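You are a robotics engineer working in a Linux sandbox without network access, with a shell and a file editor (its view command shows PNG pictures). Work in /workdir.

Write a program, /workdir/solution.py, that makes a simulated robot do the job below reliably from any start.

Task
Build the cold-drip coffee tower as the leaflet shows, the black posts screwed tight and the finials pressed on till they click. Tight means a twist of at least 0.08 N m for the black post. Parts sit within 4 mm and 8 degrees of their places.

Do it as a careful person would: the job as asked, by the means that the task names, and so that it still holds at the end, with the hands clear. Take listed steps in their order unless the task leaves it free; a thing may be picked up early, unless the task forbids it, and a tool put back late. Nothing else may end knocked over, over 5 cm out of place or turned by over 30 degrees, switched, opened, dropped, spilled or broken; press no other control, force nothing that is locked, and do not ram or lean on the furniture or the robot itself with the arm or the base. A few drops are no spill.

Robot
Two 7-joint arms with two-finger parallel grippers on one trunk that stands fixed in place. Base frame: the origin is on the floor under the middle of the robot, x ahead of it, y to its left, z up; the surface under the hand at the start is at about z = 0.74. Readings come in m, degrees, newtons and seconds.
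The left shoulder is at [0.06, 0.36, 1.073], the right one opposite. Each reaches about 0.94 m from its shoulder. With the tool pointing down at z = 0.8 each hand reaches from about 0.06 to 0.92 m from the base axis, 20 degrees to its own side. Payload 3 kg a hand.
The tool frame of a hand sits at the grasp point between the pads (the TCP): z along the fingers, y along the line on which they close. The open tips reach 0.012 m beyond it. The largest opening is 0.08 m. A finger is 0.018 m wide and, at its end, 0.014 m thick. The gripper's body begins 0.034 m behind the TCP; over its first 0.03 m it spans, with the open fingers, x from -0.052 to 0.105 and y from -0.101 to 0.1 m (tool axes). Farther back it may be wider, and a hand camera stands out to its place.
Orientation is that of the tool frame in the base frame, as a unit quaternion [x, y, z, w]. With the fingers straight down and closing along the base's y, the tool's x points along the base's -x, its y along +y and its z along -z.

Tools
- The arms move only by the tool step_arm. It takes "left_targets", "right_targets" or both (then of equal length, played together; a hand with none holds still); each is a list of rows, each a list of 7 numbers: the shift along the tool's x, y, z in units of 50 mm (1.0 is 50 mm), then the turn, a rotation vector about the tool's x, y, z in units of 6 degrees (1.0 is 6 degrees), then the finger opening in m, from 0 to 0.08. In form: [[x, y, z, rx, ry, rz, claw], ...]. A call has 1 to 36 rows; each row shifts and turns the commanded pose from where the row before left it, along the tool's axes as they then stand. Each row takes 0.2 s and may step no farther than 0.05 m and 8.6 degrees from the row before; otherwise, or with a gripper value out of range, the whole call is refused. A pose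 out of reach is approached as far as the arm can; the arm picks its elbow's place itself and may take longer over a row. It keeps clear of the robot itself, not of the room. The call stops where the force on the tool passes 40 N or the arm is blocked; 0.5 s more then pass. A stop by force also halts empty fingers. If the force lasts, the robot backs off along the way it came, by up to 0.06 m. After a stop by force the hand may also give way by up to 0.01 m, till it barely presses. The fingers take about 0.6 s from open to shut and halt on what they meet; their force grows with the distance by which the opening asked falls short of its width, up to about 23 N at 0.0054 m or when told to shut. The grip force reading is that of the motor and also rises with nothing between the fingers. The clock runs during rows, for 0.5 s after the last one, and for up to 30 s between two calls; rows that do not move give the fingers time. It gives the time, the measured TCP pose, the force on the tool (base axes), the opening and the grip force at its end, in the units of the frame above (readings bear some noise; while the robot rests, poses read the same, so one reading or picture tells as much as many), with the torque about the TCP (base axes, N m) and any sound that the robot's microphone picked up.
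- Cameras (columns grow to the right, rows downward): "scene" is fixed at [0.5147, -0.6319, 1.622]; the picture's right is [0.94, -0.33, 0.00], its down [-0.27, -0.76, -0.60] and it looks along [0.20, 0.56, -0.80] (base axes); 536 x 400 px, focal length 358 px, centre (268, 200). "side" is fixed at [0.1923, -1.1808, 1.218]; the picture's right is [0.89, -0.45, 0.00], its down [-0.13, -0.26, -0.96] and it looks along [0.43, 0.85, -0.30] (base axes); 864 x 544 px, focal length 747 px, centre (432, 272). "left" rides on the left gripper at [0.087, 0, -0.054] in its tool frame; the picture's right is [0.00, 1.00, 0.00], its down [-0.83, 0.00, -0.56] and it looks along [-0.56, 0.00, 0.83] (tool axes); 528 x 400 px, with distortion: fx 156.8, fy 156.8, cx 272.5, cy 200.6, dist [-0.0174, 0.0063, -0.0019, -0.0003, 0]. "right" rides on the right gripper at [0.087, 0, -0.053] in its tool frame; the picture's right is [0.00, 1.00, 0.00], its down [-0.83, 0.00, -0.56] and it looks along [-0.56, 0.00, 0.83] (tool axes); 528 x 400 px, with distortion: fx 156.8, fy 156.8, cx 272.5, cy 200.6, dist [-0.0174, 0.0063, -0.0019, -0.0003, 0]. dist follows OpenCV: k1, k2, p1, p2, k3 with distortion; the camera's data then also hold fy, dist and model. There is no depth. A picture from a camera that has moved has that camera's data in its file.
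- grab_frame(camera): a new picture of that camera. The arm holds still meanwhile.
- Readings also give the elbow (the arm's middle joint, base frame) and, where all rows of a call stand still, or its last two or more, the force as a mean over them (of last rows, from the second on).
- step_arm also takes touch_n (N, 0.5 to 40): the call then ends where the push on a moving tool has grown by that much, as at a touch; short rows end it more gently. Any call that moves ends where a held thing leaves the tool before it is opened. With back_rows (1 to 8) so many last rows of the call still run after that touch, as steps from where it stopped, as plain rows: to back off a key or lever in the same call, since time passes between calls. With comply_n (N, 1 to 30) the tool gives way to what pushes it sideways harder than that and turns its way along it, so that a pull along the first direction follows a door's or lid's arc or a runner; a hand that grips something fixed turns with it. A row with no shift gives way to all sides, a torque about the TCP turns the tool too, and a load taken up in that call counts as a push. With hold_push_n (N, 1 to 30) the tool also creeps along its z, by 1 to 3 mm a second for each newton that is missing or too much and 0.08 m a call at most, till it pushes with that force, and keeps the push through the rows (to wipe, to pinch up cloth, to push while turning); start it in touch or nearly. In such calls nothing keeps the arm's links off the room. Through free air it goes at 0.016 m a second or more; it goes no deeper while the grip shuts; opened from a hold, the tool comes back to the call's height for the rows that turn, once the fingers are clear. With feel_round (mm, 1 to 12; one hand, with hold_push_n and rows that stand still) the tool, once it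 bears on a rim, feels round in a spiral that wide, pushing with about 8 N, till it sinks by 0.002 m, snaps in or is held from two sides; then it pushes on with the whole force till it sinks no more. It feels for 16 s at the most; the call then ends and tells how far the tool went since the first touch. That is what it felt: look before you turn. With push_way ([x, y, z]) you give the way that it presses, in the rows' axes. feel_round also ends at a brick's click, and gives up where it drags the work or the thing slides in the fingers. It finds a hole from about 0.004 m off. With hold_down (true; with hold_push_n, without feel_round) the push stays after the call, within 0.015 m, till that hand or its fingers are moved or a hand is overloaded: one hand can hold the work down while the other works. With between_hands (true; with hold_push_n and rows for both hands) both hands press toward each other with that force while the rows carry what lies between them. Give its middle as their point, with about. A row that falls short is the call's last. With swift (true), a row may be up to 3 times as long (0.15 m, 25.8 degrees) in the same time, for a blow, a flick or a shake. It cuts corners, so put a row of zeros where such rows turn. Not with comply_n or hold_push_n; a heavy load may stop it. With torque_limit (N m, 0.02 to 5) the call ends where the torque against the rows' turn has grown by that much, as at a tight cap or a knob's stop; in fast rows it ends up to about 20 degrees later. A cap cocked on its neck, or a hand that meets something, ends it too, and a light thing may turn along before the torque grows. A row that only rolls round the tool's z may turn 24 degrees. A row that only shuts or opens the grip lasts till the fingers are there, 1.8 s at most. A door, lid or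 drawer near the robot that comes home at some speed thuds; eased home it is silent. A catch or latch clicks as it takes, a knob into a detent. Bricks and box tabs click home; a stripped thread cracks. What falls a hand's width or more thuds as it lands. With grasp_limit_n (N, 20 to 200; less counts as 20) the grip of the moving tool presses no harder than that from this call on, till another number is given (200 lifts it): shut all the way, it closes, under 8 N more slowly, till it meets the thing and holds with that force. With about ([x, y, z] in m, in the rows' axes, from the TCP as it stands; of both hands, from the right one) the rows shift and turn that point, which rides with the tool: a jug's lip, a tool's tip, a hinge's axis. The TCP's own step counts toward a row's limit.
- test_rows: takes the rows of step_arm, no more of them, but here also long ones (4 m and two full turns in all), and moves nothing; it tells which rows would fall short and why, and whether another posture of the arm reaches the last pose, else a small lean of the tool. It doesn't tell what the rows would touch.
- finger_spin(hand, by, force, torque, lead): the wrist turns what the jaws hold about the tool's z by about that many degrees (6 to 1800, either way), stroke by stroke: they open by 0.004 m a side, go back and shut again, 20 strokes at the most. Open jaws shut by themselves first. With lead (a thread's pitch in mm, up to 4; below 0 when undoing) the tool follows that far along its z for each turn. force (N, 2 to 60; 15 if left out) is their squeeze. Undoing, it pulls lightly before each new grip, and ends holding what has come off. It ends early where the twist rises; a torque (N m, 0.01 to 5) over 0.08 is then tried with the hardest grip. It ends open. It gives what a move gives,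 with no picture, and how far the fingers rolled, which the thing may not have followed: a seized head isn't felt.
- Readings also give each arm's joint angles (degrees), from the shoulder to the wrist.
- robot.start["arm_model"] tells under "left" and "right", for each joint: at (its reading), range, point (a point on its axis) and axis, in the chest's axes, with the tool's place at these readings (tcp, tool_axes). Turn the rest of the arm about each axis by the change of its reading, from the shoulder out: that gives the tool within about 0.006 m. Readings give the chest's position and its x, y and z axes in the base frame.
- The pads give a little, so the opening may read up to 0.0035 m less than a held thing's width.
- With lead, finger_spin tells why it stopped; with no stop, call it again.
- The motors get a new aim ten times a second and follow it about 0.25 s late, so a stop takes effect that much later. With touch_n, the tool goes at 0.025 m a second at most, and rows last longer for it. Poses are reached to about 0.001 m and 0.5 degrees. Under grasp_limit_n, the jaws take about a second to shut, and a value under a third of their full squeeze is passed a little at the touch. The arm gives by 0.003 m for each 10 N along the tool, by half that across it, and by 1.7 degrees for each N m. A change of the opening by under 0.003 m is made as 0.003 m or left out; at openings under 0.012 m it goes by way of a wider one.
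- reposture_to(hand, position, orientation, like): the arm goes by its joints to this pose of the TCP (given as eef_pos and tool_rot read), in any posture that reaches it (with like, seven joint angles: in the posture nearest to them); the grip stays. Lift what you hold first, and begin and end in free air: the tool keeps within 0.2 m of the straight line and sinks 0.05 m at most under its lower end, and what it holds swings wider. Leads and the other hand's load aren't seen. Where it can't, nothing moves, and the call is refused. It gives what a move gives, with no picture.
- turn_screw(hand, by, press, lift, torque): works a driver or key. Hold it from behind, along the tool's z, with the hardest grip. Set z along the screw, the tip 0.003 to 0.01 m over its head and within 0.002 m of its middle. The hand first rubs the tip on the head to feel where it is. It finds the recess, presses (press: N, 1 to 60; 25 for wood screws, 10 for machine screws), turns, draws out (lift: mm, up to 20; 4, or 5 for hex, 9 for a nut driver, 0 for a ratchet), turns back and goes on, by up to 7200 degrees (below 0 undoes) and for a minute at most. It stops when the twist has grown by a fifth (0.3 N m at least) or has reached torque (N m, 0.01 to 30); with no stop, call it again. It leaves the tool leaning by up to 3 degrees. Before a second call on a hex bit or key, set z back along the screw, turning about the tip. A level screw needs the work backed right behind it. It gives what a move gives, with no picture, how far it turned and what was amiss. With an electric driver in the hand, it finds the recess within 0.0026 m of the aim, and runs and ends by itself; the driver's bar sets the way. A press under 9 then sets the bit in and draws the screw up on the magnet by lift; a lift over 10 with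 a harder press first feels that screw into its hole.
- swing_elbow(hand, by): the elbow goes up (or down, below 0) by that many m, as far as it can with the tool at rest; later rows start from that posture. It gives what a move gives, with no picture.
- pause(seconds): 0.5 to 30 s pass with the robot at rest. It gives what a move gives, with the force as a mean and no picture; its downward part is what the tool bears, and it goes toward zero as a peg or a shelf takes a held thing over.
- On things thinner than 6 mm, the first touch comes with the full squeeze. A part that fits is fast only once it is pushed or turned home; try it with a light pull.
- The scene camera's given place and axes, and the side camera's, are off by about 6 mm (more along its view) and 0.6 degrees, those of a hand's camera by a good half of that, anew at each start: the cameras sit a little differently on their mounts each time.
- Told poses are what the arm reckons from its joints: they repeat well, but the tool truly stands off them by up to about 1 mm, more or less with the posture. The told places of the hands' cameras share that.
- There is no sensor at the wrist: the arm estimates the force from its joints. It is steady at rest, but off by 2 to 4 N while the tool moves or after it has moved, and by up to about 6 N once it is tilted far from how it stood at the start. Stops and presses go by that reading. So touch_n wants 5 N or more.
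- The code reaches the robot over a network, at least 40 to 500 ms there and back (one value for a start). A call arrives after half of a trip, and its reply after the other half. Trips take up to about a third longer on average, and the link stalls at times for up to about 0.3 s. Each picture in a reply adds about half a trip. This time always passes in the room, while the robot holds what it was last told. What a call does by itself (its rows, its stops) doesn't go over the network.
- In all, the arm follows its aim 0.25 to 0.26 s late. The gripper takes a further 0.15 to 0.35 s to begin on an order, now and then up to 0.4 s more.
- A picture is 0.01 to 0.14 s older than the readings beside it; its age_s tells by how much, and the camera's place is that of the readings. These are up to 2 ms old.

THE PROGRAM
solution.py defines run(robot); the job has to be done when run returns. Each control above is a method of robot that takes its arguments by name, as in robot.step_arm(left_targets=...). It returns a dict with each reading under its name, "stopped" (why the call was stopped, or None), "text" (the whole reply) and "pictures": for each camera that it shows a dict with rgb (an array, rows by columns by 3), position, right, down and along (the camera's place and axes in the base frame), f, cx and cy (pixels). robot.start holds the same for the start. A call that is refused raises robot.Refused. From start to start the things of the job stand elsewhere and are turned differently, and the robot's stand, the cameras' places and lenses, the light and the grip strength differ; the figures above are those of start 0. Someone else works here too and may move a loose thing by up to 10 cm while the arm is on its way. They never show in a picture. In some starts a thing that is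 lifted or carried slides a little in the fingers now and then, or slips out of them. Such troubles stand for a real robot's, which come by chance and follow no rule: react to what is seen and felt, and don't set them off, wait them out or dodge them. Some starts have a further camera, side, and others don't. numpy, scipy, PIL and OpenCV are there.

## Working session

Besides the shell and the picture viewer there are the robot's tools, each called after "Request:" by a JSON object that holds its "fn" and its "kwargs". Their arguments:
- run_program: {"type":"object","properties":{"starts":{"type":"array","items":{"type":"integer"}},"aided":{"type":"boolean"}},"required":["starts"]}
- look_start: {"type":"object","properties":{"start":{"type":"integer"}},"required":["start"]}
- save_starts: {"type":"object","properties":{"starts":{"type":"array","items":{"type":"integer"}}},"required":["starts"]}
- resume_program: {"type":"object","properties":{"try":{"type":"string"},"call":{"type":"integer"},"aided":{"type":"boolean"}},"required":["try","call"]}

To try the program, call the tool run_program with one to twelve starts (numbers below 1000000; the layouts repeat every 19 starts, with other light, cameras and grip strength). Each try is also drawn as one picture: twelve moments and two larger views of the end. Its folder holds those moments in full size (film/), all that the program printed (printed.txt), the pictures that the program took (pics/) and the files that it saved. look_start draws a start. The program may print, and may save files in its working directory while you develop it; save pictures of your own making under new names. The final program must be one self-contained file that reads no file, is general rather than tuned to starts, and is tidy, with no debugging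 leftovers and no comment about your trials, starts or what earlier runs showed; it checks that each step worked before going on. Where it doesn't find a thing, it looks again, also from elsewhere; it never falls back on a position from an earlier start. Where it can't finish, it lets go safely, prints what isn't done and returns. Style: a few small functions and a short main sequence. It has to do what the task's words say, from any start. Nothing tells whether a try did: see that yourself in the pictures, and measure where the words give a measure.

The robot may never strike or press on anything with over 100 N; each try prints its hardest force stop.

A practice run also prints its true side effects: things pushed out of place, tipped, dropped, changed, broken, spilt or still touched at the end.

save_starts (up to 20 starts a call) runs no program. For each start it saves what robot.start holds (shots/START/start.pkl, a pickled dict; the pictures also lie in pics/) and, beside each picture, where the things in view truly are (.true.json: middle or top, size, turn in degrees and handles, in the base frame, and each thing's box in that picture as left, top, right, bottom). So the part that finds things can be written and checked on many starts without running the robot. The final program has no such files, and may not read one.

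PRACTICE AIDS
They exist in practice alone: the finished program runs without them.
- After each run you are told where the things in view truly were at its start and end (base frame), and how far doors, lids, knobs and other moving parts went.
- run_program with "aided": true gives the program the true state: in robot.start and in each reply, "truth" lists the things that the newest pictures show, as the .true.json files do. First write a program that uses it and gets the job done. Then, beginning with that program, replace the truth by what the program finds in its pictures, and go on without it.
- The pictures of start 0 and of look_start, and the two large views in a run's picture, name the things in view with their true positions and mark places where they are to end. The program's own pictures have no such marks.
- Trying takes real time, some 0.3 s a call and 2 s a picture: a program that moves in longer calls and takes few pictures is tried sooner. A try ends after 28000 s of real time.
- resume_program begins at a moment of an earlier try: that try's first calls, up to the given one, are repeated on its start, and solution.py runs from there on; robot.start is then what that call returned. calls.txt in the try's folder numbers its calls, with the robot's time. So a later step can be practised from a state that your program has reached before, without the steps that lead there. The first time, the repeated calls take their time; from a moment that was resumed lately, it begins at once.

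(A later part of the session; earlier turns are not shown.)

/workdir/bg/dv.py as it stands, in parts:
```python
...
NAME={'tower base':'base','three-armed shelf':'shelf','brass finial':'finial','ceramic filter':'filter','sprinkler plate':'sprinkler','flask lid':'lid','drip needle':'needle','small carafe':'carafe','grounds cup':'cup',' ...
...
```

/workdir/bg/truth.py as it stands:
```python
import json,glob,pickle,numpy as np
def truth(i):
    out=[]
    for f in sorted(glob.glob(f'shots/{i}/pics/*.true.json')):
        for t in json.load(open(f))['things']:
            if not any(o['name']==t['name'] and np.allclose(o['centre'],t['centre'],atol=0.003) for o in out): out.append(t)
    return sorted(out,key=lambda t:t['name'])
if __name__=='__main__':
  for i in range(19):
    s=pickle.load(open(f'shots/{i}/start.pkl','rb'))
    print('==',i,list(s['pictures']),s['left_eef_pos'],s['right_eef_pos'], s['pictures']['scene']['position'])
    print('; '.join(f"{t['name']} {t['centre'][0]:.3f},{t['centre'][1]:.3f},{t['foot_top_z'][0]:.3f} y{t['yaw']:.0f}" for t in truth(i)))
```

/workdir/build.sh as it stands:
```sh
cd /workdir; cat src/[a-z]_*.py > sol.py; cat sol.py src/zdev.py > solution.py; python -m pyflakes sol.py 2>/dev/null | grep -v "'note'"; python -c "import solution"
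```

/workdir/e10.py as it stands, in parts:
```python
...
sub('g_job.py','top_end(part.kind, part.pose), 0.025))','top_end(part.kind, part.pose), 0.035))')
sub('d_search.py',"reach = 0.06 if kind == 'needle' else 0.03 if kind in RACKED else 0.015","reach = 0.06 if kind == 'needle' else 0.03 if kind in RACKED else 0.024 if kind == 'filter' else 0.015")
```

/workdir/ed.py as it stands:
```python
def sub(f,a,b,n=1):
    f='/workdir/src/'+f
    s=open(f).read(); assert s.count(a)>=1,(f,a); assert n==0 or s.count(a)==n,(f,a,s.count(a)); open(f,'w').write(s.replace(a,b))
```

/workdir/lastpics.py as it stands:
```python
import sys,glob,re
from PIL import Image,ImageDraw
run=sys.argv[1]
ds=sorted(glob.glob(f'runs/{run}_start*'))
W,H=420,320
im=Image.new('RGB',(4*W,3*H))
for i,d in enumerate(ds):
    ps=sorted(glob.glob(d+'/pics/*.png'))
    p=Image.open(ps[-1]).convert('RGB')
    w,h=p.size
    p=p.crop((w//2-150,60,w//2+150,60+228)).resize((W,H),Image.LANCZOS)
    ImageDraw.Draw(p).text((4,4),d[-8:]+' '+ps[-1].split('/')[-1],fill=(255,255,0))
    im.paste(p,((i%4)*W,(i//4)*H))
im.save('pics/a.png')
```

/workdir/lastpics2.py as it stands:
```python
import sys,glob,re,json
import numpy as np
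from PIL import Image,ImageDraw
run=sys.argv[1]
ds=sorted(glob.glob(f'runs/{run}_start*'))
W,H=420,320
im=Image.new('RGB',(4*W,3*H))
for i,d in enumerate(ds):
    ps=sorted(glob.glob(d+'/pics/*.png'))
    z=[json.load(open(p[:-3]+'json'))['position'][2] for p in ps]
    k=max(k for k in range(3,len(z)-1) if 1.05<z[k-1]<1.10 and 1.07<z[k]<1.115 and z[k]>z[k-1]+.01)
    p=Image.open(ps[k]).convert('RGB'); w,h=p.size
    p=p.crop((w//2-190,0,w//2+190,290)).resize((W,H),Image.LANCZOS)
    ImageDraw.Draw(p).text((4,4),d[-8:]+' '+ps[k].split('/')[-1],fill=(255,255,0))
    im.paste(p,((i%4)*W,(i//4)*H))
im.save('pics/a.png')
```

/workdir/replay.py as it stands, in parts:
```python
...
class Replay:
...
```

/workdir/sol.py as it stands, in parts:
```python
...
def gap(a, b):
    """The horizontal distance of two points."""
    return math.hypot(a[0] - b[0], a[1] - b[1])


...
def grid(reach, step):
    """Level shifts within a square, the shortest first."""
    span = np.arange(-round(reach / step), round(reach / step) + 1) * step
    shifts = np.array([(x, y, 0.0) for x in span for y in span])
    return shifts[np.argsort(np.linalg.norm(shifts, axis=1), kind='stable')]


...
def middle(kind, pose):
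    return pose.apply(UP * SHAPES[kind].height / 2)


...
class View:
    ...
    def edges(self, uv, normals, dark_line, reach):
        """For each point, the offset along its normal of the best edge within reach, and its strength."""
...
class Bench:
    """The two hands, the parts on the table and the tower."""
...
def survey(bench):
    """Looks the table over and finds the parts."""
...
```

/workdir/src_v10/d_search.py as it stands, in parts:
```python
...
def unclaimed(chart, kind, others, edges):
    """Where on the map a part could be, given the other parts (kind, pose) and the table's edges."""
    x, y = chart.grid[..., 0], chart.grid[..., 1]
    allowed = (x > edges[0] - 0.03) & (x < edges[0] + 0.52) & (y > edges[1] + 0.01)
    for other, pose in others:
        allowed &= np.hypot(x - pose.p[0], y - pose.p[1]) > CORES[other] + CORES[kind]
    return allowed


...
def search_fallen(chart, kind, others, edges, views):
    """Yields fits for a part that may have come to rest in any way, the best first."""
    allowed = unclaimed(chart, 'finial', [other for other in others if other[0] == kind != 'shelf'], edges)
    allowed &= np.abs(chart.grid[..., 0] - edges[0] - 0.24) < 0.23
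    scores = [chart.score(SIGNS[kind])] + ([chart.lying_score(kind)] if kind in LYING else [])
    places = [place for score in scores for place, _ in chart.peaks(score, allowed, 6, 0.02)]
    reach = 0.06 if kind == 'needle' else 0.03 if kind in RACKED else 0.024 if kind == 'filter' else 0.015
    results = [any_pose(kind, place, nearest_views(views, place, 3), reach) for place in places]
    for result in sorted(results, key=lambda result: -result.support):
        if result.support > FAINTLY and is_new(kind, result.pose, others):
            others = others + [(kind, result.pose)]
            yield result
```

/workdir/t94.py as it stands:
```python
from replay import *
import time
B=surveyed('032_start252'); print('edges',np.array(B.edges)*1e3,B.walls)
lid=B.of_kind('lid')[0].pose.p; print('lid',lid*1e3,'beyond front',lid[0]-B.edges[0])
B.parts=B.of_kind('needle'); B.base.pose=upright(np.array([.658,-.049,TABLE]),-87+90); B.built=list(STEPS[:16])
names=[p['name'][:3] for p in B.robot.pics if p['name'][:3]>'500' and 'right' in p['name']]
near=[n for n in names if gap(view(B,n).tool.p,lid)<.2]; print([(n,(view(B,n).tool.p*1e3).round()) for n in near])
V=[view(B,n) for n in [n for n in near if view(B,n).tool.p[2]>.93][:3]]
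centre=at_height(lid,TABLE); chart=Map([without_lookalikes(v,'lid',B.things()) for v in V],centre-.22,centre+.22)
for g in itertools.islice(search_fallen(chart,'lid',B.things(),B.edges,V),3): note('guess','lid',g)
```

```bash
cd /workdir; cat > e11.py <<'E'
from ed import sub
sub('d_search.py','(x < edges[0] + 0.52)','(x < edges[0] + 0.55)')
sub('d_search.py','''    allowed &= np.abs(chart.grid[..., 0] - edges[0] - 0.24) < 0.23
''','''    depth = chart.grid[..., 0] - edges[0]
    allowed &= (0.01 < depth) & (depth < max(0.47, depth.mean() + 0.11))
''')
E
python e11.py; sh build.sh; cat > t96.py <<'E'
from replay import *
from truth import truth
from dv import NAME
import sys
sol.note=lambda *a:0
for d in sys.argv[1:]:
    B=Bench(Replay(d)); survey(B); T=truth(int(d.split('start')[1])%19)
    err=[min(gap(middle(p.kind,p.pose),np.array(t['centre'])) for p in [B.base]+B.parts if p.kind==NAME[t['name']]) for t in T if 'shelf' not in t['name']]
    print(d,len(B.parts),'lost',[k for k,_ in B.lost],'worst %.1f'%(max(err)*1e3),'farthest %.3f'%max(p.pose.p[0]-B.edges[0] for p in B.parts),flush=True)
E
export OMP_NUM_THREADS=1; (timeout 200 python t96.py 032_start252 032_start244 032_start245 032_start246 032_start247 032_start248 032_start249 032_start250 031_start235 031_start237 > o0.txt 2>&1 &); timeout 60 python t94.py | tail -3; timeout 170 python t96.py 032_start242 032_start238 032_start251 032_start253 031_start236 031_start239 031_start240 031_start241 031_start243; cat o0.txt; python lastpics.py 032
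```

```text
guess lid sup 0.94 [ 893.4 -417.8  739.3] lean 1 yaw -0
guess lid sup 0.37 [ 865.2 -192.8  779. ] lean 87 yaw -53
guess lid sup 0.36 [ 683.  -355.7  738. ] lean 0 yaw 0
032_start242 18 lost [] worst 1.2 farthest 0.447
032_start238 18 lost [] worst 2.7 farthest 0.415
032_start251 18 lost [] worst 2.2 farthest 0.364
032_start253 18 lost [] worst 2.3 farthest 0.398
031_start236 18 lost [] worst 2.7 farthest 0.393
031_start239 18 lost [] worst 3.5 farthest 0.416
031_start240 18 lost [] worst 3.2 farthest 0.336
031_start241 18 lost [] worst 1.6 farthest 0.414
031_start243 18 lost [] worst 2.1 farthest 0.389
032_start252 18 lost [] worst 2.5 farthest 0.509
032_start244 18 lost [] worst 3.0 farthest 0.412
032_start245 18 lost [] worst 1.8 farthest 0.345
032_start246 18 lost [] worst 2.1 farthest 0.394
032_start247 18 lost [] worst 1.3 farthest 0.362
032_start248 18 lost [] worst 1.8 farthest 0.400
032_start249 18 lost [] worst 1.4 farthest 0.396
032_start250 18 lost [] worst 2.9 farthest 0.433
031_start235 18 lost [] worst 2.6 farthest 0.480
031_start237 18 lost [] worst 1.6 farthest 0.427
```

View /workdir/pics/a.png

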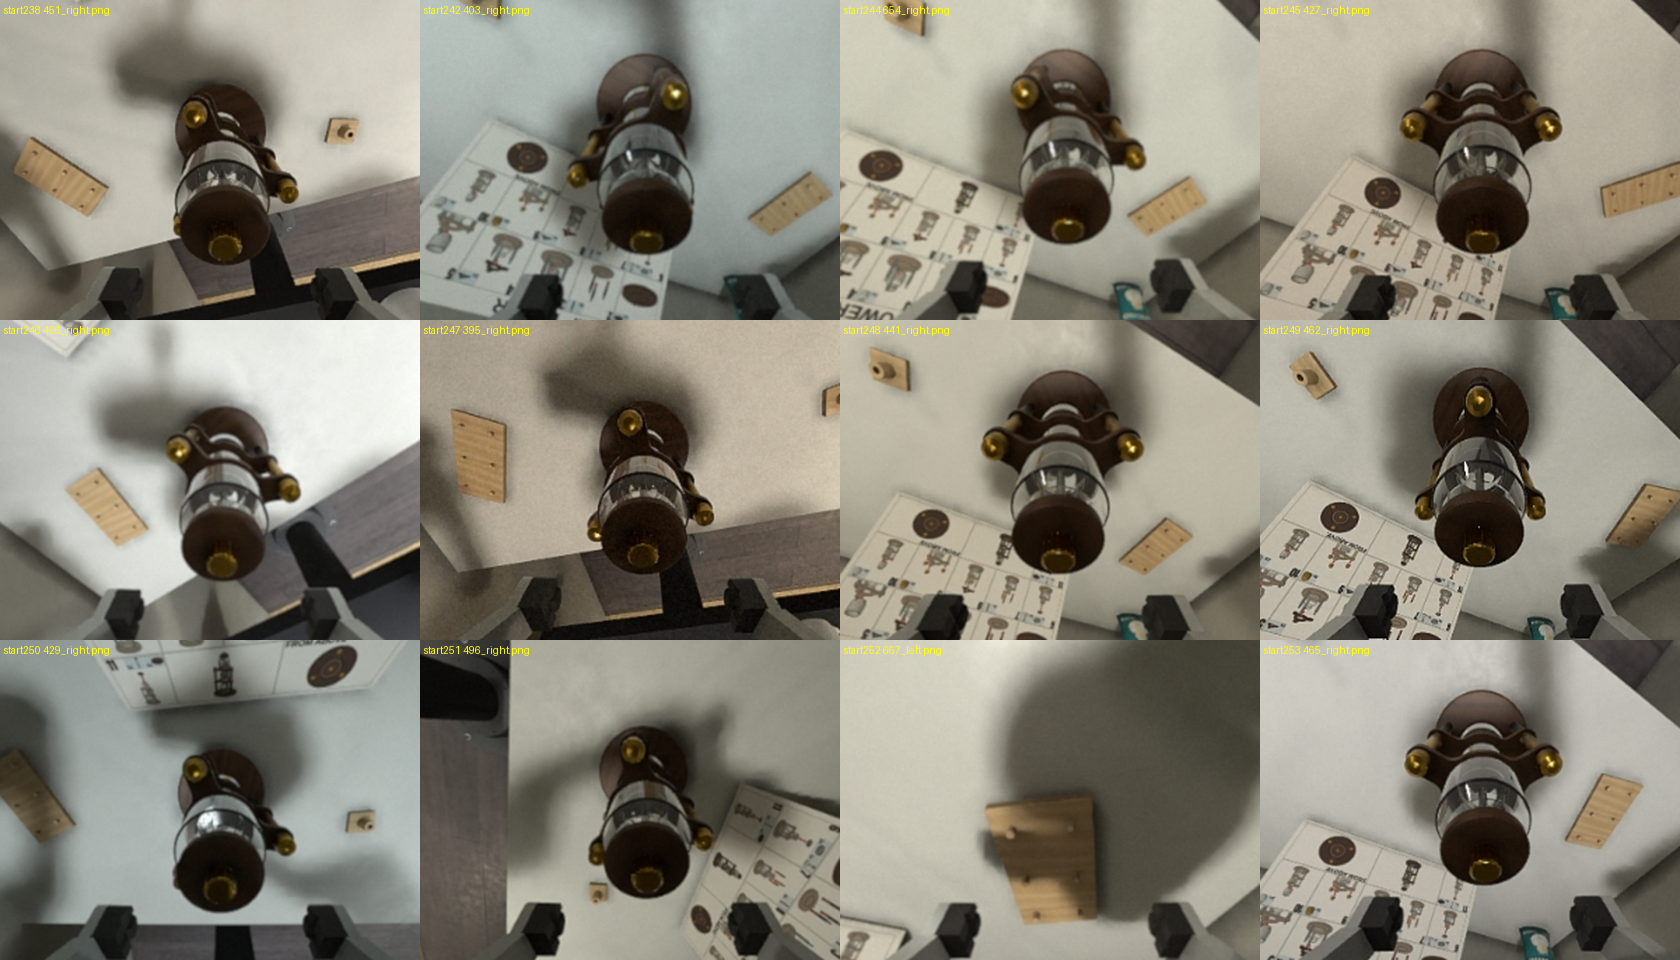

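```bash
cd /workdir; sh build.sh; python final.py; cp solution.py clean_v11.py; rm -rf src_v11; cp -r src src_v11; diff clean_v10.py clean_v11.py
```

```text
2116 lines, longest 120
[(19, 'take'), (20, 'calibrate'), (20, 'get_at'), (20, 'slide_base'), (21, 'get_clear'), (21, 'install'), (21, 'silhouette'), (28, 'any_pose'), (33, 'move_aside'), (38, 'fit')]
671c671
<     allowed = (x > edges[0] - 0.03) & (x < edges[0] + 0.52) & (y > edges[1] + 0.01)
---
>     allowed = (x > edges[0] - 0.03) & (x < edges[0] + 0.55) & (y > edges[1] + 0.01)
811c811,812
<     allowed &= np.abs(chart.grid[..., 0] - edges[0] - 0.24) < 0.23
---
>     depth = chart.grid[..., 0] - edges[0]
>     allowed &= (0.01 < depth) & (depth < max(0.47, depth.mean() + 0.11))
```

Request:
{"fn": "run_program", "kwargs": {"starts": [254,255,256,257,258,259,260,261,262,263]}}

```text
start 254: the program ran to its end; ended at 995 s after 364 calls; force stops 0; side effects: none; picture: runs/033_start254/film.png
truly, at the start (base frame, m): tower base middle [0.689, -0.051, 0.756], turned -89.0 degrees; three-armed shelf middle [0.506, 0.157, 0.745], turned -78.0 degrees; three-armed shelf middle [0.662, 0.197, 0.745], turned -96.0 degrees; brass post middle [0.664, 0.316, 0.805], turned -66.0 degrees; brass post middle [0.719, 0.34, 0.805], turned -66.0 degrees; brass post middle [0.774, 0.365, 0.805], turned -66.0 degrees; small carafe middle [0.676, -0.211, 0.784], turned -160.0 degrees; grounds cup middle [0.514, -0.483, 0.77], turned 128.0 degrees; ceramic filter middle [0.475, -0.035, 0.765], turned 149.0 degrees; sprinkler plate middle [0.878, -0.332, 0.747], turned 103.0 degrees; water flask middle [0.746, -0.501, 0.788], turned 61.0 degrees; flask lid middle [0.507, -0.175, 0.748],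 turned 92.0 degrees; drip needle middle [0.659, -0.313, 0.813], turned -94.0 degrees; black post middle [0.643, 0.363, 0.816], turned -66.0 degrees; brass finial middle [0.6, -0.31, 0.75], turned -23.0 degrees; black post middle [0.698, 0.388, 0.816], turned -66.0 degrees
truly, at the end (base frame, m): tower base middle [0.674, -0.015, 0.756], turned -93.0 degrees; three-armed shelf middle [0.69, -0.016, 0.869], turned -94.0 degrees; three-armed shelf middle [0.69, -0.015, 0.965], turned -93.0 degrees; brass post middle [0.645, 0.042, 0.927], turned -110.0 degrees; brass post middle [0.638, -0.068, 0.927], turned -118.0 degrees; brass post middle [0.738, -0.019, 0.927], turned -68.0 degrees; small carafe middle [0.673, -0.015, 0.804], turned 167.0 degrees; grounds cup middle [0.674, -0.015, 0.89], turned 173.0 degrees; ceramic filter middle [0.674, -0.014, 0.888], turned 132.0 degrees; sprinkler plate middle [0.674, -0.015, 0.922], turned -57.0 degrees; water flask middle [0.674, -0.015, 1.004], turned 101.0 degrees; flask lid middle [0.675, -0.014, 1.054], turned 101.0 degrees; drip needle middle [0.675, -0.014, 1.017], turned -74.0 degrees; black post middle [0.645, 0.042, 0.824], turned -73.0 degrees; brass finial middle [0.738, -0.019, 0.981], turned -46.0 degrees; black post middle [0.638, -0.068, 0.824], turned -87.0 degrees

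start 255: the program ran to its end; ended at 1091 s after 379 calls; force stops 0; side effects: none; picture: runs/033_start255/film.png
truly, at the start (base frame, m): tower base middle [0.68, -0.049, 0.756], turned -86.0 degrees; three-armed shelf middle [0.57, 0.176, 0.745], turned -84.0 degrees; three-armed shelf middle [0.757, 0.165, 0.745], turned -100.0 degrees; brass post middle [0.705, 0.331, 0.805], turned -107.0 degrees; brass post middle [0.763, 0.314, 0.805], turned -107.0 degrees; brass post middle [0.82, 0.297, 0.805], turned -107.0 degrees; small carafe middle [0.747, -0.206, 0.784], turned 8.0 degrees; grounds cup middle [0.799, -0.462, 0.77], turned 30.0 degrees; ceramic filter middle [0.675, -0.433, 0.765], turned -119.0 degrees; sprinkler plate middle [0.775, -0.339, 0.747], turned -52.0 degrees; water flask middle [0.587, -0.532, 0.788], turned -72.0 degrees; flask lid middle [0.563, -0.33, 0.748], turned -96.0 degrees; drip needle middle [0.663, -0.207, 0.813], turned -95.0 degrees; black post middle [0.72, 0.381, 0.816], turned -107.0 degrees; brass finial middle [0.542, -0.026, 0.75], turned -138.0 degrees; black post middle [0.778, 0.364, 0.816], turned -107.0 degrees
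truly, at the end (base frame, m): tower base middle [0.666, -0.03, 0.756], turned -90.0 degrees; three-armed shelf middle [0.683, -0.03, 0.965], turned -89.0 degrees; three-armed shelf middle [0.659, -0.044, 0.869], turned 150.0 degrees; brass post middle [0.731, -0.03, 0.927], turned -116.0 degrees; brass post middle [0.634, 0.025, 0.927], turned -117.0 degrees; brass post middle [0.635, -0.086, 0.927], turned -66.0 degrees; small carafe middle [0.667, -0.03, 0.804], turned -31.0 degrees; grounds cup middle [0.667, -0.03, 0.89], turned 69.0 degrees; ceramic filter middle [0.665, -0.029, 0.888], turned -89.0 degrees; sprinkler plate middle [0.666, -0.03, 0.922], turned -22.0 degrees; water flask middle [0.667, -0.029, 1.004], turned -22.0 degrees; flask lid middle [0.667, -0.03, 1.054], turned -66.0 degrees; drip needle middle [0.667, -0.03, 1.017], turned -36.0 degrees; black post middle [0.635, -0.086, 0.824], turned -148.0 degrees; brass finial middle [0.634, 0.025, 0.981], turned -107.0 degrees; black post middle [0.634, 0.025, 0.824], turned -76.0 degrees

start 256: the program ran to its end; ended at 1050 s after 398 calls; force stops 0; side effects: none; picture: runs/033_start256/film.png
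truly, at the start (base frame, m): tower base middle [0.63, -0.1, 0.756], turned -95.0 degrees; three-armed shelf middle [0.483, 0.106, 0.745], turned -123.0 degrees; three-armed shelf middle [0.689, 0.148, 0.745], turned -164.0 degrees; brass post middle [0.585, 0.274, 0.805], turned -70.0 degrees; brass post middle [0.642, 0.294, 0.805], turned -70.0 degrees; brass post middle [0.698, 0.314, 0.805], turned -70.0 degrees; small carafe middle [0.717, -0.262, 0.784], turned -169.0 degrees; grounds cup middle [0.618, -0.485, 0.77], turned 171.0 degrees; ceramic filter middle [0.773, -0.144, 0.765], turned -68.0 degrees; sprinkler plate middle [0.467, -0.066, 0.747], turned 31.0 degrees; water flask middle [0.502, -0.592, 0.788], turned 26.0 degrees; flask lid middle [0.815, -0.36, 0.748], turned 81.0 degrees; drip needle middle [0.523, -0.351, 0.813], turned -103.0 degrees; black post middle [0.568, 0.323, 0.816], turned -70.0 degrees; brass finial middle [0.636, -0.236, 0.75], turned -72.0 degrees; black post middle [0.624, 0.343, 0.816], turned -70.0 degrees
truly, at the end (base frame, m): tower base middle [0.629, -0.098, 0.756], turned -96.0 degrees; three-armed shelf middle [0.646, -0.1, 0.869], turned -96.0 degrees; three-armed shelf middle [0.62, -0.111, 0.965], turned 143.0 degrees; brass post middle [0.604, -0.04, 0.927], turned -116.0 degrees; brass post middle [0.591, -0.15, 0.927], turned -137.0 degrees; brass post middle [0.693, -0.105, 0.927], turned -27.0 degrees; small carafe middle [0.629, -0.099, 0.804], turned 174.0 degrees; grounds cup middle [0.63, -0.098, 0.89], turned -155.0 degrees; ceramic filter middle [0.629, -0.097, 0.888], turned -54.0 degrees; sprinkler plate middle [0.629, -0.099, 0.922], turned 35.0 degrees; water flask middle [0.63, -0.097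, 1.004], turned 80.0 degrees; flask lid middle [0.63, -0.098, 1.054], turned 98.0 degrees; drip needle middle [0.629, -0.098, 1.017], turned -78.0 degrees; black post middle [0.604, -0.04, 0.824], turned -96.0 degrees; brass finial middle [0.591, -0.15, 0.981], turned -169.0 degrees; black post middle [0.693, -0.106, 0.824], turned 45.0 degrees
Trying again: the black post has slipped in the fingers.

start 257: the program ran to its end; ended at 1204 s after 440 calls; force stops 0; side effects: none; picture: runs/033_start257/film.png
truly, at the start (base frame, m): tower base middle [0.75, -0.046, 0.756], turned -85.0 degrees; three-armed shelf middle [0.654, 0.177, 0.745], turned 111.0 degrees; three-armed shelf middle [0.833, 0.164, 0.745], turned -15.0 degrees; brass post middle [0.669, 0.312, 0.805], turned -58.0 degrees; brass post middle [0.72, 0.344, 0.805], turned -58.0 degrees; brass post middle [0.77, 0.377, 0.805], turned -58.0 degrees; small carafe middle [0.589, -0.099, 0.784], turned 112.0 degrees; grounds cup middle [0.906, -0.374, 0.77], turned -132.0 degrees; ceramic filter middle [0.891, -0.033, 0.765], turned 138.0 degrees; sprinkler plate middle [0.859, -0.254, 0.747], turned -120.0 degrees; water flask middle [0.748, -0.546, 0.788], turned 168.0 degrees; flask lid middle [0.644, -0.306, 0.748], turned 180.0 degrees; drip needle middle [0.637, -0.199, 0.813], turned -109.0 degrees; black post middle [0.641, 0.356, 0.816], turned -58.0 degrees; brass finial middle [0.682, -0.43, 0.75], turned 86.0 degrees; black post middle [0.692, 0.388, 0.816], turned -58.0 degrees
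truly, at the end (base frame, m): tower base middle [0.691, 0.012, 0.756], turned -85.0 degrees; three-armed shelf middle [0.685, -0.003, 0.965], turned 155.0 degrees; three-armed shelf middle [0.708, 0.014, 0.869], turned -85.0 degrees; brass post middle [0.755, 0.017, 0.927], turned -112.0 degrees; brass post middle [0.655, 0.065, 0.927], turned -113.0 degrees; brass post middle [0.664, -0.046, 0.927], turned 36.0 degrees; small carafe middle [0.691, 0.012, 0.804], turned 58.0 degrees; grounds cup middle [0.692, 0.012, 0.89], turned 43.0 degrees; ceramic filter middle [0.693, 0.012, 0.888], turned -97.0 degrees; sprinkler plate middle [0.692, 0.012, 0.922], turned 123.0 degrees; water flask middle [0.692, 0.012, 1.004], turned -136.0 degrees; flask lid middle [0.691, 0.012, 1.054], turned -100.0 degrees; drip needle middle [0.692, 0.011, 1.017], turned 16.0 degrees; black post middle [0.755, 0.017, 0.824], turned -82.0 degrees; brass finial middle [0.655, 0.065, 0.981], turned 151.0 degrees; black post middle [0.655, 0.065, 0.824], turned -80.0 degrees
Trying again: the filter has slipped in the fingers.
Trying again: the sprinkler has slipped in the fingers.
Trying again: the flask has slipped in the fingers.

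start 258: the program ran to its end; ended at 1193 s after 401 calls; force stops 0; side effects: none; picture: runs/033_start258/film.png
truly, at the start (base frame, m): tower base middle [0.775, -0.199, 0.756], turned 152.0 degrees; three-armed shelf middle [0.575, 0.075, 0.745], turned -100.0 degrees; three-armed shelf middle [0.787, 0.069, 0.745], turned -124.0 degrees; brass post middle [0.662, 0.205, 0.805], turned -78.0 degrees; brass post middle [0.721, 0.218, 0.805], turned -78.0 degrees; brass post middle [0.78, 0.23, 0.805], turned -78.0 degrees; small carafe middle [0.909, -0.42, 0.784], turned -157.0 degrees; grounds cup middle [0.59, -0.16, 0.77], turned -98.0 degrees; ceramic filter middle [0.618, -0.275, 0.765], turned -97.0 degrees; sprinkler plate middle [0.542, -0.297, 0.747], turned 3.0 degrees; water flask middle [0.888, -0.593, 0.788], turned 122.0 degrees; flask lid middle [0.556, -0.455, 0.748], turned 32.0 degrees; drip needle middle [0.794, -0.398, 0.813], turned -109.0 degrees; black post middle [0.652, 0.256, 0.816], turned -78.0 degrees; brass finial middle [0.616, -0.067, 0.75], turned -98.0 degrees; black post middle [0.71, 0.268, 0.816], turned -78.0 degrees
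truly, at the end (base frame, m): tower base middle [0.641, -0.079, 0.756], turned 157.0 degrees; three-armed shelf middle [0.657, -0.076, 0.965], turned -83.0 degrees; three-armed shelf middle [0.635, -0.093, 0.869], turned 157.0 degrees; brass post middle [0.616, -0.137, 0.927], turned 179.0 degrees; brass post middle [0.602, -0.028, 0.927], turned -81.0 degrees; brass post middle [0.704, -0.07, 0.927], turned -82.0 degrees; small carafe middle [0.641, -0.077, 0.804], turned 60.0 degrees; grounds cup middle [0.641, -0.077, 0.89], turned -91.0 degrees; ceramic filter middle [0.641, -0.078, 0.888], turned -70.0 degrees; sprinkler plate middle [0.641, -0.078, 0.922], turned 19.0 degrees; water flask middle [0.641, -0.079, 1.004], turned -1.0 degrees; flask lid middle [0.642, -0.079, 1.054], turned 70.0 degrees; drip needle middle [0.641, -0.079, 1.017], turned -82.0 degrees; black post middle [0.602, -0.028, 0.824], turned -96.0 degrees; brass finial middle [0.704, -0.07, 0.981], turned -99.0 degrees; black post middle [0.704, -0.071, 0.824], turned -79.0 degrees

start 259: the program ran to its end; ended at 956 s after 364 calls; force stops 0; side effects: none; picture: runs/033_start259/film.png
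truly, at the start (base frame, m): tower base middle [0.667, 0.052, 0.756], turned -84.0 degrees; three-armed shelf middle [0.457, 0.243, 0.745], turned 70.0 degrees; three-armed shelf middle [0.686, 0.246, 0.745], turned -72.0 degrees; brass post middle [0.49, 0.399, 0.805], turned -73.0 degrees; brass post middle [0.547, 0.416, 0.805], turned -73.0 degrees; brass post middle [0.605, 0.433, 0.805], turned -73.0 degrees; small carafe middle [0.733, -0.116, 0.784], turned -41.0 degrees; grounds cup middle [0.704, -0.242, 0.77], turned -178.0 degrees; ceramic filter middle [0.61, -0.29, 0.765], turned 142.0 degrees; sprinkler plate middle [0.434, -0.15, 0.747], turned 80.0 degrees; water flask middle [0.579, -0.379, 0.788], turned -6.0 degrees; flask lid middle [0.519, -0.136, 0.748], turned 2.0 degrees; drip needle middle [0.602, -0.142, 0.813], turned -87.0 degrees; black post middle [0.475, 0.448, 0.816], turned -73.0 degrees; brass finial middle [0.492, -0.282, 0.75], turned -112.0 degrees; black post middle [0.532, 0.466, 0.816], turned -73.0 degrees
truly, at the end (base frame, m): tower base middle [0.667, 0.053, 0.756], turned -85.0 degrees; three-armed shelf middle [0.661, 0.038, 0.965], turned 155.0 degrees; three-armed shelf middle [0.684, 0.054, 0.869], turned -85.0 degrees; brass post middle [0.731, 0.058, 0.927], turned -119.0 degrees; brass post middle [0.63, 0.105, 0.927], turned -118.0 degrees; brass post middle [0.64, -0.006, 0.927], turned 21.0 degrees; small carafe middle [0.668, 0.052, 0.804], turned -66.0 degrees; grounds cup middle [0.668, 0.052, 0.89], turned -153.0 degrees; sprinkler plate middle [0.667, 0.053, 0.922], turned 84.0 degrees; water flask middle [0.667, 0.054, 1.004], turned 29.0 degrees; flask lid middle [0.667, 0.053, 1.054], turned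 37.0 degrees; drip needle middle [0.668, 0.053, 1.017], turned 28.0 degrees; black post middle [0.731, 0.058, 0.824], turned -74.0 degrees; brass finial middle [0.731, 0.058, 0.981], turned -158.0 degrees; black post middle [0.631, 0.105, 0.824], turned -148.0 degrees; brass finial middle [0.64, -0.006, 0.981], turned -143.0 degrees
Trying again: the shelf is not where it was.

start 260: the program ran to its end; ended at 1005 s after 386 calls; force stops 0; side effects: none; picture: runs/033_start260/film.png
truly, at the start (base frame, m): tower base middle [0.68, 0.002, 0.756], turned -100.0 degrees; three-armed shelf middle [0.442, 0.109, 0.745], turned 74.0 degrees; three-armed shelf middle [0.739, 0.223, 0.745], turned 131.0 degrees; brass post middle [0.516, 0.407, 0.805], turned -108.0 degrees; brass post middle [0.573, 0.388, 0.805], turned -108.0 degrees; brass post middle [0.63, 0.369, 0.805], turned -108.0 degrees; small carafe middle [0.67, -0.17, 0.784], turned -101.0 degrees; grounds cup middle [0.5, -0.412, 0.77], turned -77.0 degrees; ceramic filter middle [0.509, -0.073, 0.765], turned -44.0 degrees; sprinkler plate middle [0.81, -0.315, 0.747], turned -179.0 degrees; water flask middle [0.518, -0.299, 0.788], turned 163.0 degrees; flask lid middle [0.715, -0.359, 0.748], turned 86.0 degrees; drip needle middle [0.519, -0.183, 0.813], turned -71.0 degrees; black post middle [0.533, 0.456, 0.816], turned -108.0 degrees; brass finial middle [0.604, 0.169, 0.75], turned 20.0 degrees; black post middle [0.59, 0.437, 0.816], turned -108.0 degrees
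truly, at the end (base frame, m): tower base middle [0.678, 0.003, 0.756], turned -100.0 degrees; three-armed shelf middle [0.668, -0.009, 0.869], turned 140.0 degrees; three-armed shelf middle [0.668, -0.009, 0.965], turned 140.0 degrees; brass post middle [0.657, 0.063, 0.927], turned -119.0 degrees; brass post middle [0.637, -0.046, 0.927], turned -129.0 degrees; brass post middle [0.742, -0.008, 0.927], turned -118.0 degrees; small carafe middle [0.678, 0.003, 0.804], turned -134.0 degrees; grounds cup middle [0.678, 0.003, 0.89], turned 13.0 degrees; ceramic filter middle [0.679, 0.004, 0.888], turned -65.0 degrees; sprinkler plate middle [0.678, 0.003, 0.922], turned -149.0 degrees; water flask middle [0.679, 0.004, 1.004], turned 138.0 degrees; flask lid middle [0.678, 0.004, 1.054], turned 115.0 degrees; drip needle middle [0.678, 0.003, 1.017], turned -61.0 degrees; black post middle [0.741, -0.008, 0.824], turned 160.0 degrees; brass finial middle [0.657, 0.063, 0.981], turned -11.0 degrees; black post middle [0.637, -0.046, 0.824], turned -85.0 degrees
Trying again: the black post has slipped in the fingers.
Trying again: the flask has slipped in the fingers.

start 261: the program ran to its end; ended at 1028 s after 378 calls; force stops 0; side effects: none; picture: runs/033_start261/film.png
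truly, at the start (base frame, m): tower base middle [0.656, -0.09, 0.756], turned 102.0 degrees; three-armed shelf middle [0.431, 0.003, 0.745], turned -161.0 degrees; three-armed shelf middle [0.639, 0.116, 0.745], turned -14.0 degrees; brass post middle [0.621, 0.304, 0.805], turned -102.0 degrees; brass post middle [0.679, 0.292, 0.805], turned -102.0 degrees; brass post middle [0.738, 0.279, 0.805], turned -102.0 degrees; small carafe middle [0.433, -0.329, 0.784], turned -7.0 degrees; grounds cup middle [0.716, -0.278, 0.77], turned -76.0 degrees; ceramic filter middle [0.664, -0.484, 0.765], turned 178.0 degrees; sprinkler plate middle [0.435, -0.177, 0.747], turned 75.0 degrees; water flask middle [0.771, -0.484, 0.788], turned 65.0 degrees; flask lid middle [0.548, -0.459, 0.748], turned 163.0 degrees; drip needle middle [0.597, -0.366, 0.813], turned -87.0 degrees; black post middle [0.632, 0.355, 0.816], turned -102.0 degrees; brass finial middle [0.538, -0.289, 0.75], turned 52.0 degrees; black post middle [0.691, 0.343, 0.816], turned -102.0 degrees
truly, at the end (base frame, m): tower base middle [0.64, -0.082, 0.756], turned 89.0 degrees; three-armed shelf middle [0.648, -0.096, 0.869], turned -151.0 degrees; three-armed shelf middle [0.648, -0.096, 0.965], turned -151.0 degrees; brass post middle [0.673, -0.027, 0.927], turned -123.0 degrees; brass post middle [0.576, -0.081, 0.927], turned -113.0 degrees; brass post middle [0.671, -0.138, 0.927], turned -163.0 degrees; small carafe middle [0.64, -0.082, 0.804], turned 52.0 degrees; grounds cup middle [0.64, -0.082, 0.89], turned -48.0 degrees; ceramic filter middle [0.64, -0.082, 0.888], turned -144.0 degrees; sprinkler plate middle [0.64, -0.082, 0.922], turned 74.0 degrees; water flask middle [0.64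, -0.081, 1.004], turned 94.0 degrees; flask lid middle [0.64, -0.081, 1.054], turned 161.0 degrees; drip needle middle [0.639, -0.081, 1.017], turned -57.0 degrees; black post middle [0.671, -0.138, 0.824], turned 107.0 degrees; brass finial middle [0.576, -0.081, 0.981], turned 101.0 degrees; black post middle [0.576, -0.081, 0.824], turned -59.0 degrees
Trying again: the shelf is not where it was.

start 262: the program ran to its end; ended at 1013 s after 386 calls; force stops 0; side effects: none; picture: runs/033_start262/film.png
truly, at the start (base frame, m): tower base middle [0.602, -0.107, 0.756], turned 3.0 degrees; three-armed shelf middle [0.525, 0.094, 0.745], turned 35.0 degrees; three-armed shelf middle [0.722, 0.097, 0.745], turned 136.0 degrees; brass post middle [0.626, 0.277, 0.805], turned -78.0 degrees; brass post middle [0.685, 0.289, 0.805], turned -78.0 degrees; brass post middle [0.743, 0.301, 0.805], turned -78.0 degrees; small carafe middle [0.712, -0.374, 0.784], turned -116.0 degrees; grounds cup middle [0.525, -0.436, 0.77], turned 123.0 degrees; ceramic filter middle [0.436, -0.381, 0.765], turned 142.0 degrees; sprinkler plate middle [0.784, -0.17, 0.747], turned 21.0 degrees; water flask middle [0.65, -0.554, 0.788], turned 113.0 degrees; flask lid middle [0.452, -0.153, 0.748], turned -19.0 degrees; drip needle middle [0.561, -0.308, 0.813], turned -52.0 degrees; black post middle [0.615, 0.327, 0.816], turned -78.0 degrees; brass finial middle [0.474, -0.215, 0.75], turned 98.0 degrees; black post middle [0.674, 0.34, 0.816], turned -78.0 degrees
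truly, at the end (base frame, m): tower base middle [0.601, -0.106, 0.756], turned 3.0 degrees; three-armed shelf middle [0.601, -0.09, 0.869], turned 3.0 degrees; three-armed shelf middle [0.588, -0.114, 0.965], turned 123.0 degrees; brass post middle [0.599, -0.042, 0.927], turned -111.0 degrees; brass post middle [0.548, -0.14, 0.927], turned -146.0 degrees; brass post middle [0.659, -0.135, 0.927], turned -106.0 degrees; small carafe middle [0.602, -0.106, 0.804], turned -143.0 degrees; grounds cup middle [0.603, -0.106, 0.89], turned 156.0 degrees; ceramic filter middle [0.603, -0.106, 0.888], turned 164.0 degrees; sprinkler plate middle [0.602, -0.105, 0.922], turned 34.0 degrees; water flask middle [0.601, -0.105, 1.004], turned 157.0 degrees; flask lid middle [0.602, -0.105, 1.054], turned -33.0 degrees; drip needle middle [0.602, -0.105, 1.017], turned -38.0 degrees; black post middle [0.598, -0.042, 0.824], turned -96.0 degrees; brass finial middle [0.548, -0.14, 0.981], turned 41.0 degrees; black post middle [0.548, -0.14, 0.824], turned -110.0 degrees
Trying again: the brass post has slipped in the fingers.
Trying again: the lid is not where it was.

start 263: the program ran to its end; ended at 1231 s after 489 calls; force stops 0; side effects: none; picture: runs/033_start263/film.png
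truly, at the start (base frame, m): tower base middle [0.692, -0.029, 0.756], turned -86.0 degrees; three-armed shelf middle [0.539, 0.267, 0.745], turned -85.0 degrees; three-armed shelf middle [0.732, 0.147, 0.745], turned 171.0 degrees; brass post middle [0.695, 0.317, 0.805], turned -107.0 degrees; brass post middle [0.753, 0.3, 0.805], turned -107.0 degrees; brass post middle [0.81, 0.282, 0.805], turned -107.0 degrees; small carafe middle [0.647, -0.18, 0.784], turned -92.0 degrees; grounds cup middle [0.712, -0.374, 0.77], turned -5.0 degrees; ceramic filter middle [0.853, -0.15, 0.765], turned -136.0 degrees; sprinkler plate middle [0.51, -0.444, 0.747], turned 66.0 degrees; water flask middle [0.53, -0.143, 0.788], turned -120.0 degrees; flask lid middle [0.717, -0.488, 0.748], turned 74.0 degrees; drip needle middle [0.68, -0.28, 0.813], turned -84.0 degrees; black post middle [0.711, 0.367, 0.816], turned -107.0 degrees; brass finial middle [0.535, 0.026, 0.75], turned -46.0 degrees; black post middle [0.768, 0.349, 0.816], turned -107.0 degrees
truly, at the end (base frame, m): tower base middle [0.69, -0.029, 0.756], turned -88.0 degrees; three-armed shelf middle [0.683, -0.043, 0.869], turned 152.0 degrees; three-armed shelf middle [0.682, -0.043, 0.965], turned 153.0 degrees; brass post middle [0.754, -0.026, 0.927], turned -115.0 degrees; brass post middle [0.656, 0.025, 0.927], turned -115.0 degrees; brass post middle [0.66, -0.086, 0.927], turned -56.0 degrees; small carafe middle [0.691, -0.029, 0.804], turned -152.0 degrees; grounds cup middle [0.69, -0.028, 0.89], turned 58.0 degrees; ceramic filter middle [0.69, -0.029, 0.888], turned 46.0 degrees; sprinkler plate middle [0.69, -0.029, 0.922], turned 107.0 degrees; water flask middle [0.69, -0.029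, 1.004], turned -106.0 degrees; flask lid middle [0.69, -0.029, 1.054], turned 111.0 degrees; drip needle middle [0.689, -0.029, 1.017], turned -62.0 degrees; black post middle [0.66, -0.085, 0.824], turned 46.0 degrees; brass finial middle [0.66, -0.086, 0.981], turned -180.0 degrees; black post middle [0.655, 0.025, 0.824], turned -70.0 degrees
Trying again: the finial has slipped in the fingers.
Trying again: the finial has to be looked at anew.
Trying again: the finial has to be looked at anew.
Trying again: the finial has to be looked at anew.
Trying again: the lid has slipped in the fingers.
```

```bash
cd /workdir; cmp solution.py clean_v11.py && echo same; grep -n -i "note(\|pickle\|open(\|truth\|trial\|debug\|start [0-9]" solution.py; sed -n 1,22p solution.py; grep -l "Stopped\|not clear" runs/033_*/printed.txt; cat runs/033_*/printed.txt | grep -c slipped; grep -l slipped runs/033_*/printed.txt | wc -l; python lastpics.py 033; cp pics/a.png pics/end033.png; python lastpics2.py 033
```

```text
same
"""Builds the cold-drip coffee tower with two arms and their hand cameras.

Parts are found by their outlines and colours, and measured by fitting their known shapes to the
edges in close pictures. Each part is looked at before it is gripped, in the hand, and in its place.
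Lengths are in metres and angles in degrees, except for the shapes, which are drawn in millimetres.
"""
import contextlib
import copy
import itertools
import math
from collections import namedtuple
from dataclasses import dataclass
from functools import cached_property, reduce

import cv2
import numpy as np
from scipy import ndimage, signal
from scipy.spatial.transform import Rotation

MM = 0.001
UP = np.array([0.0, 0.0, 1.0])
TABLE = 0.74
9
5
```

View /workdir/pics/a.png

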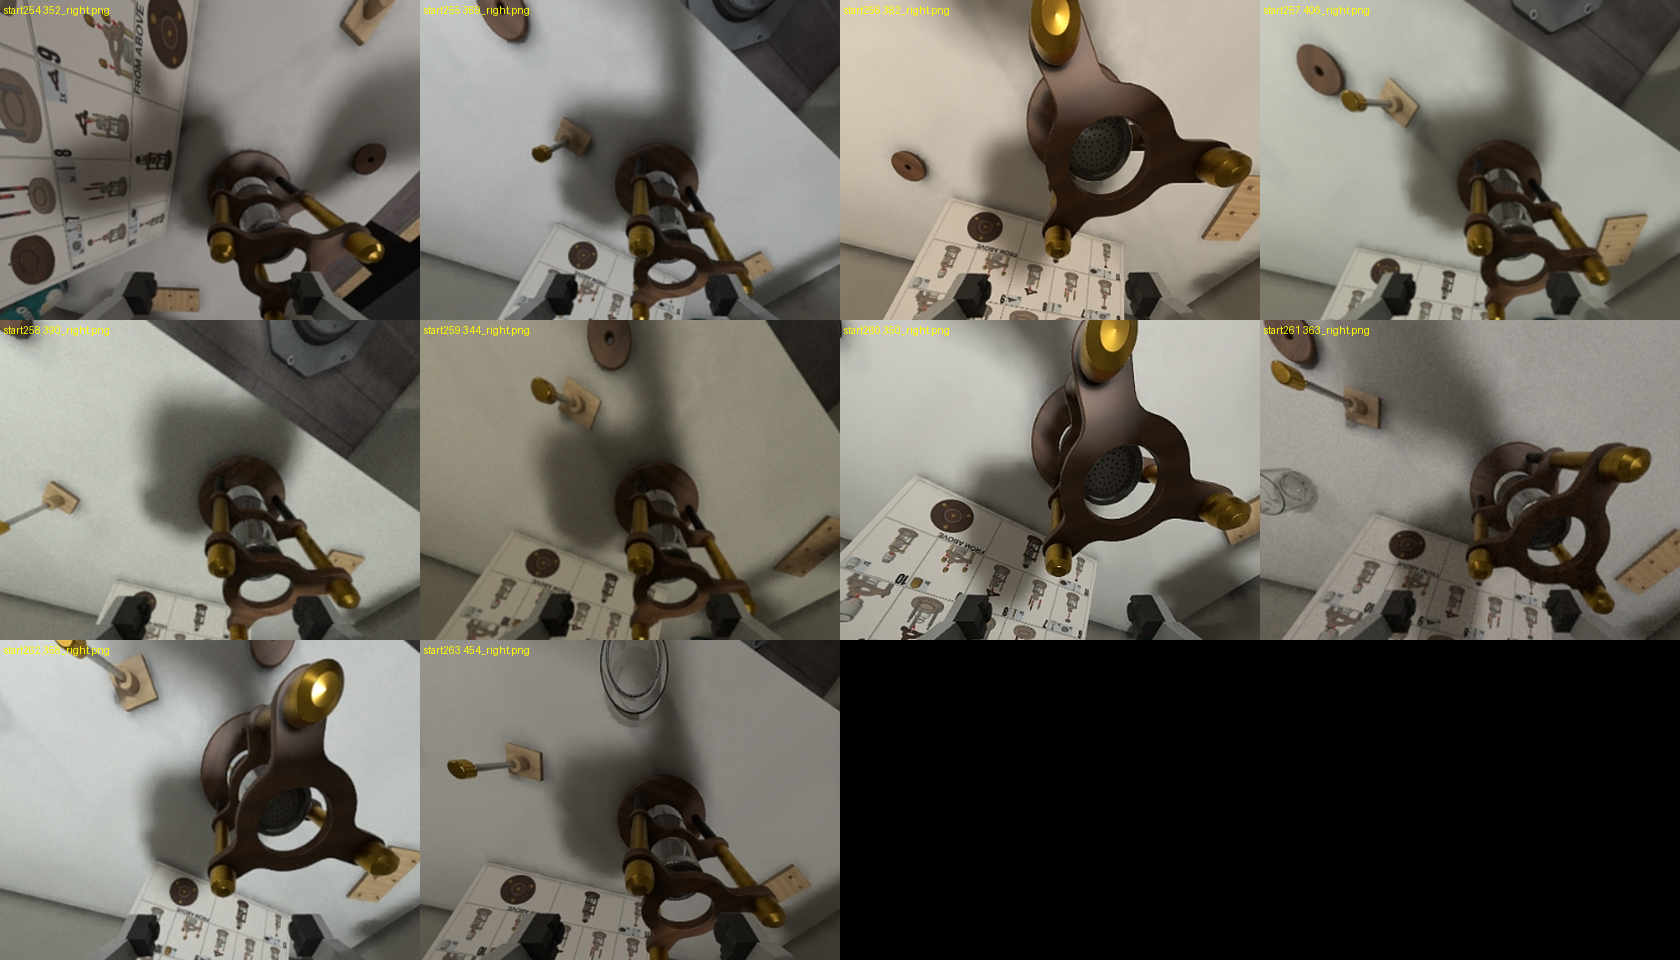

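View /workdir/pics/end033.png

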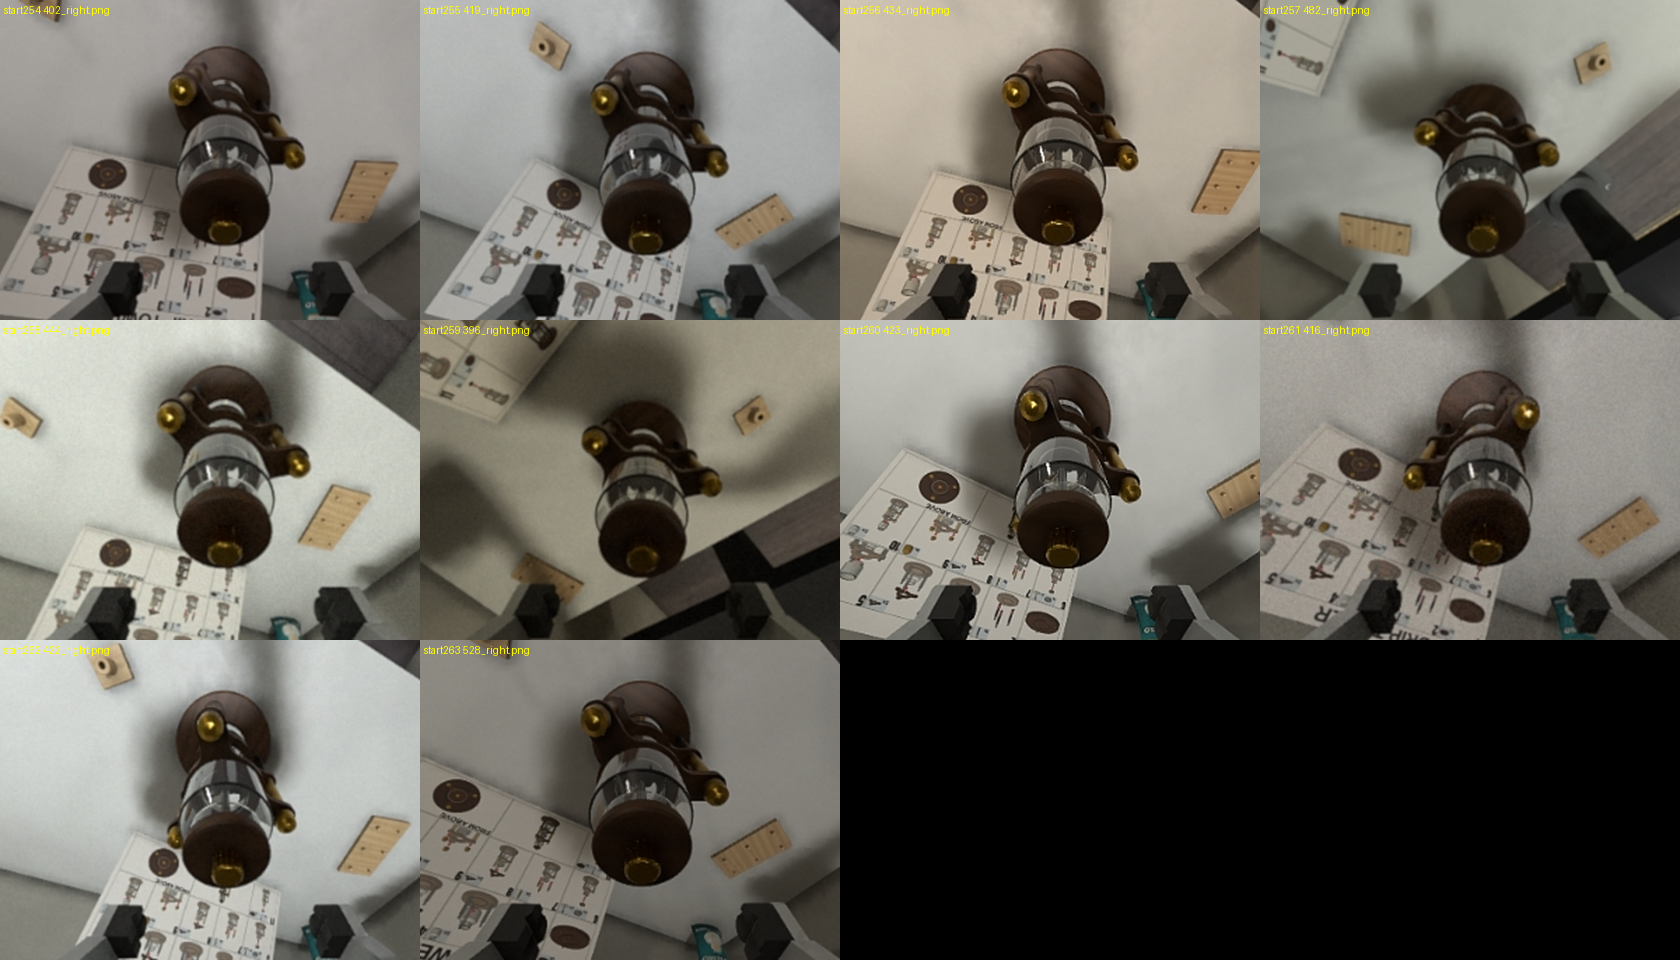

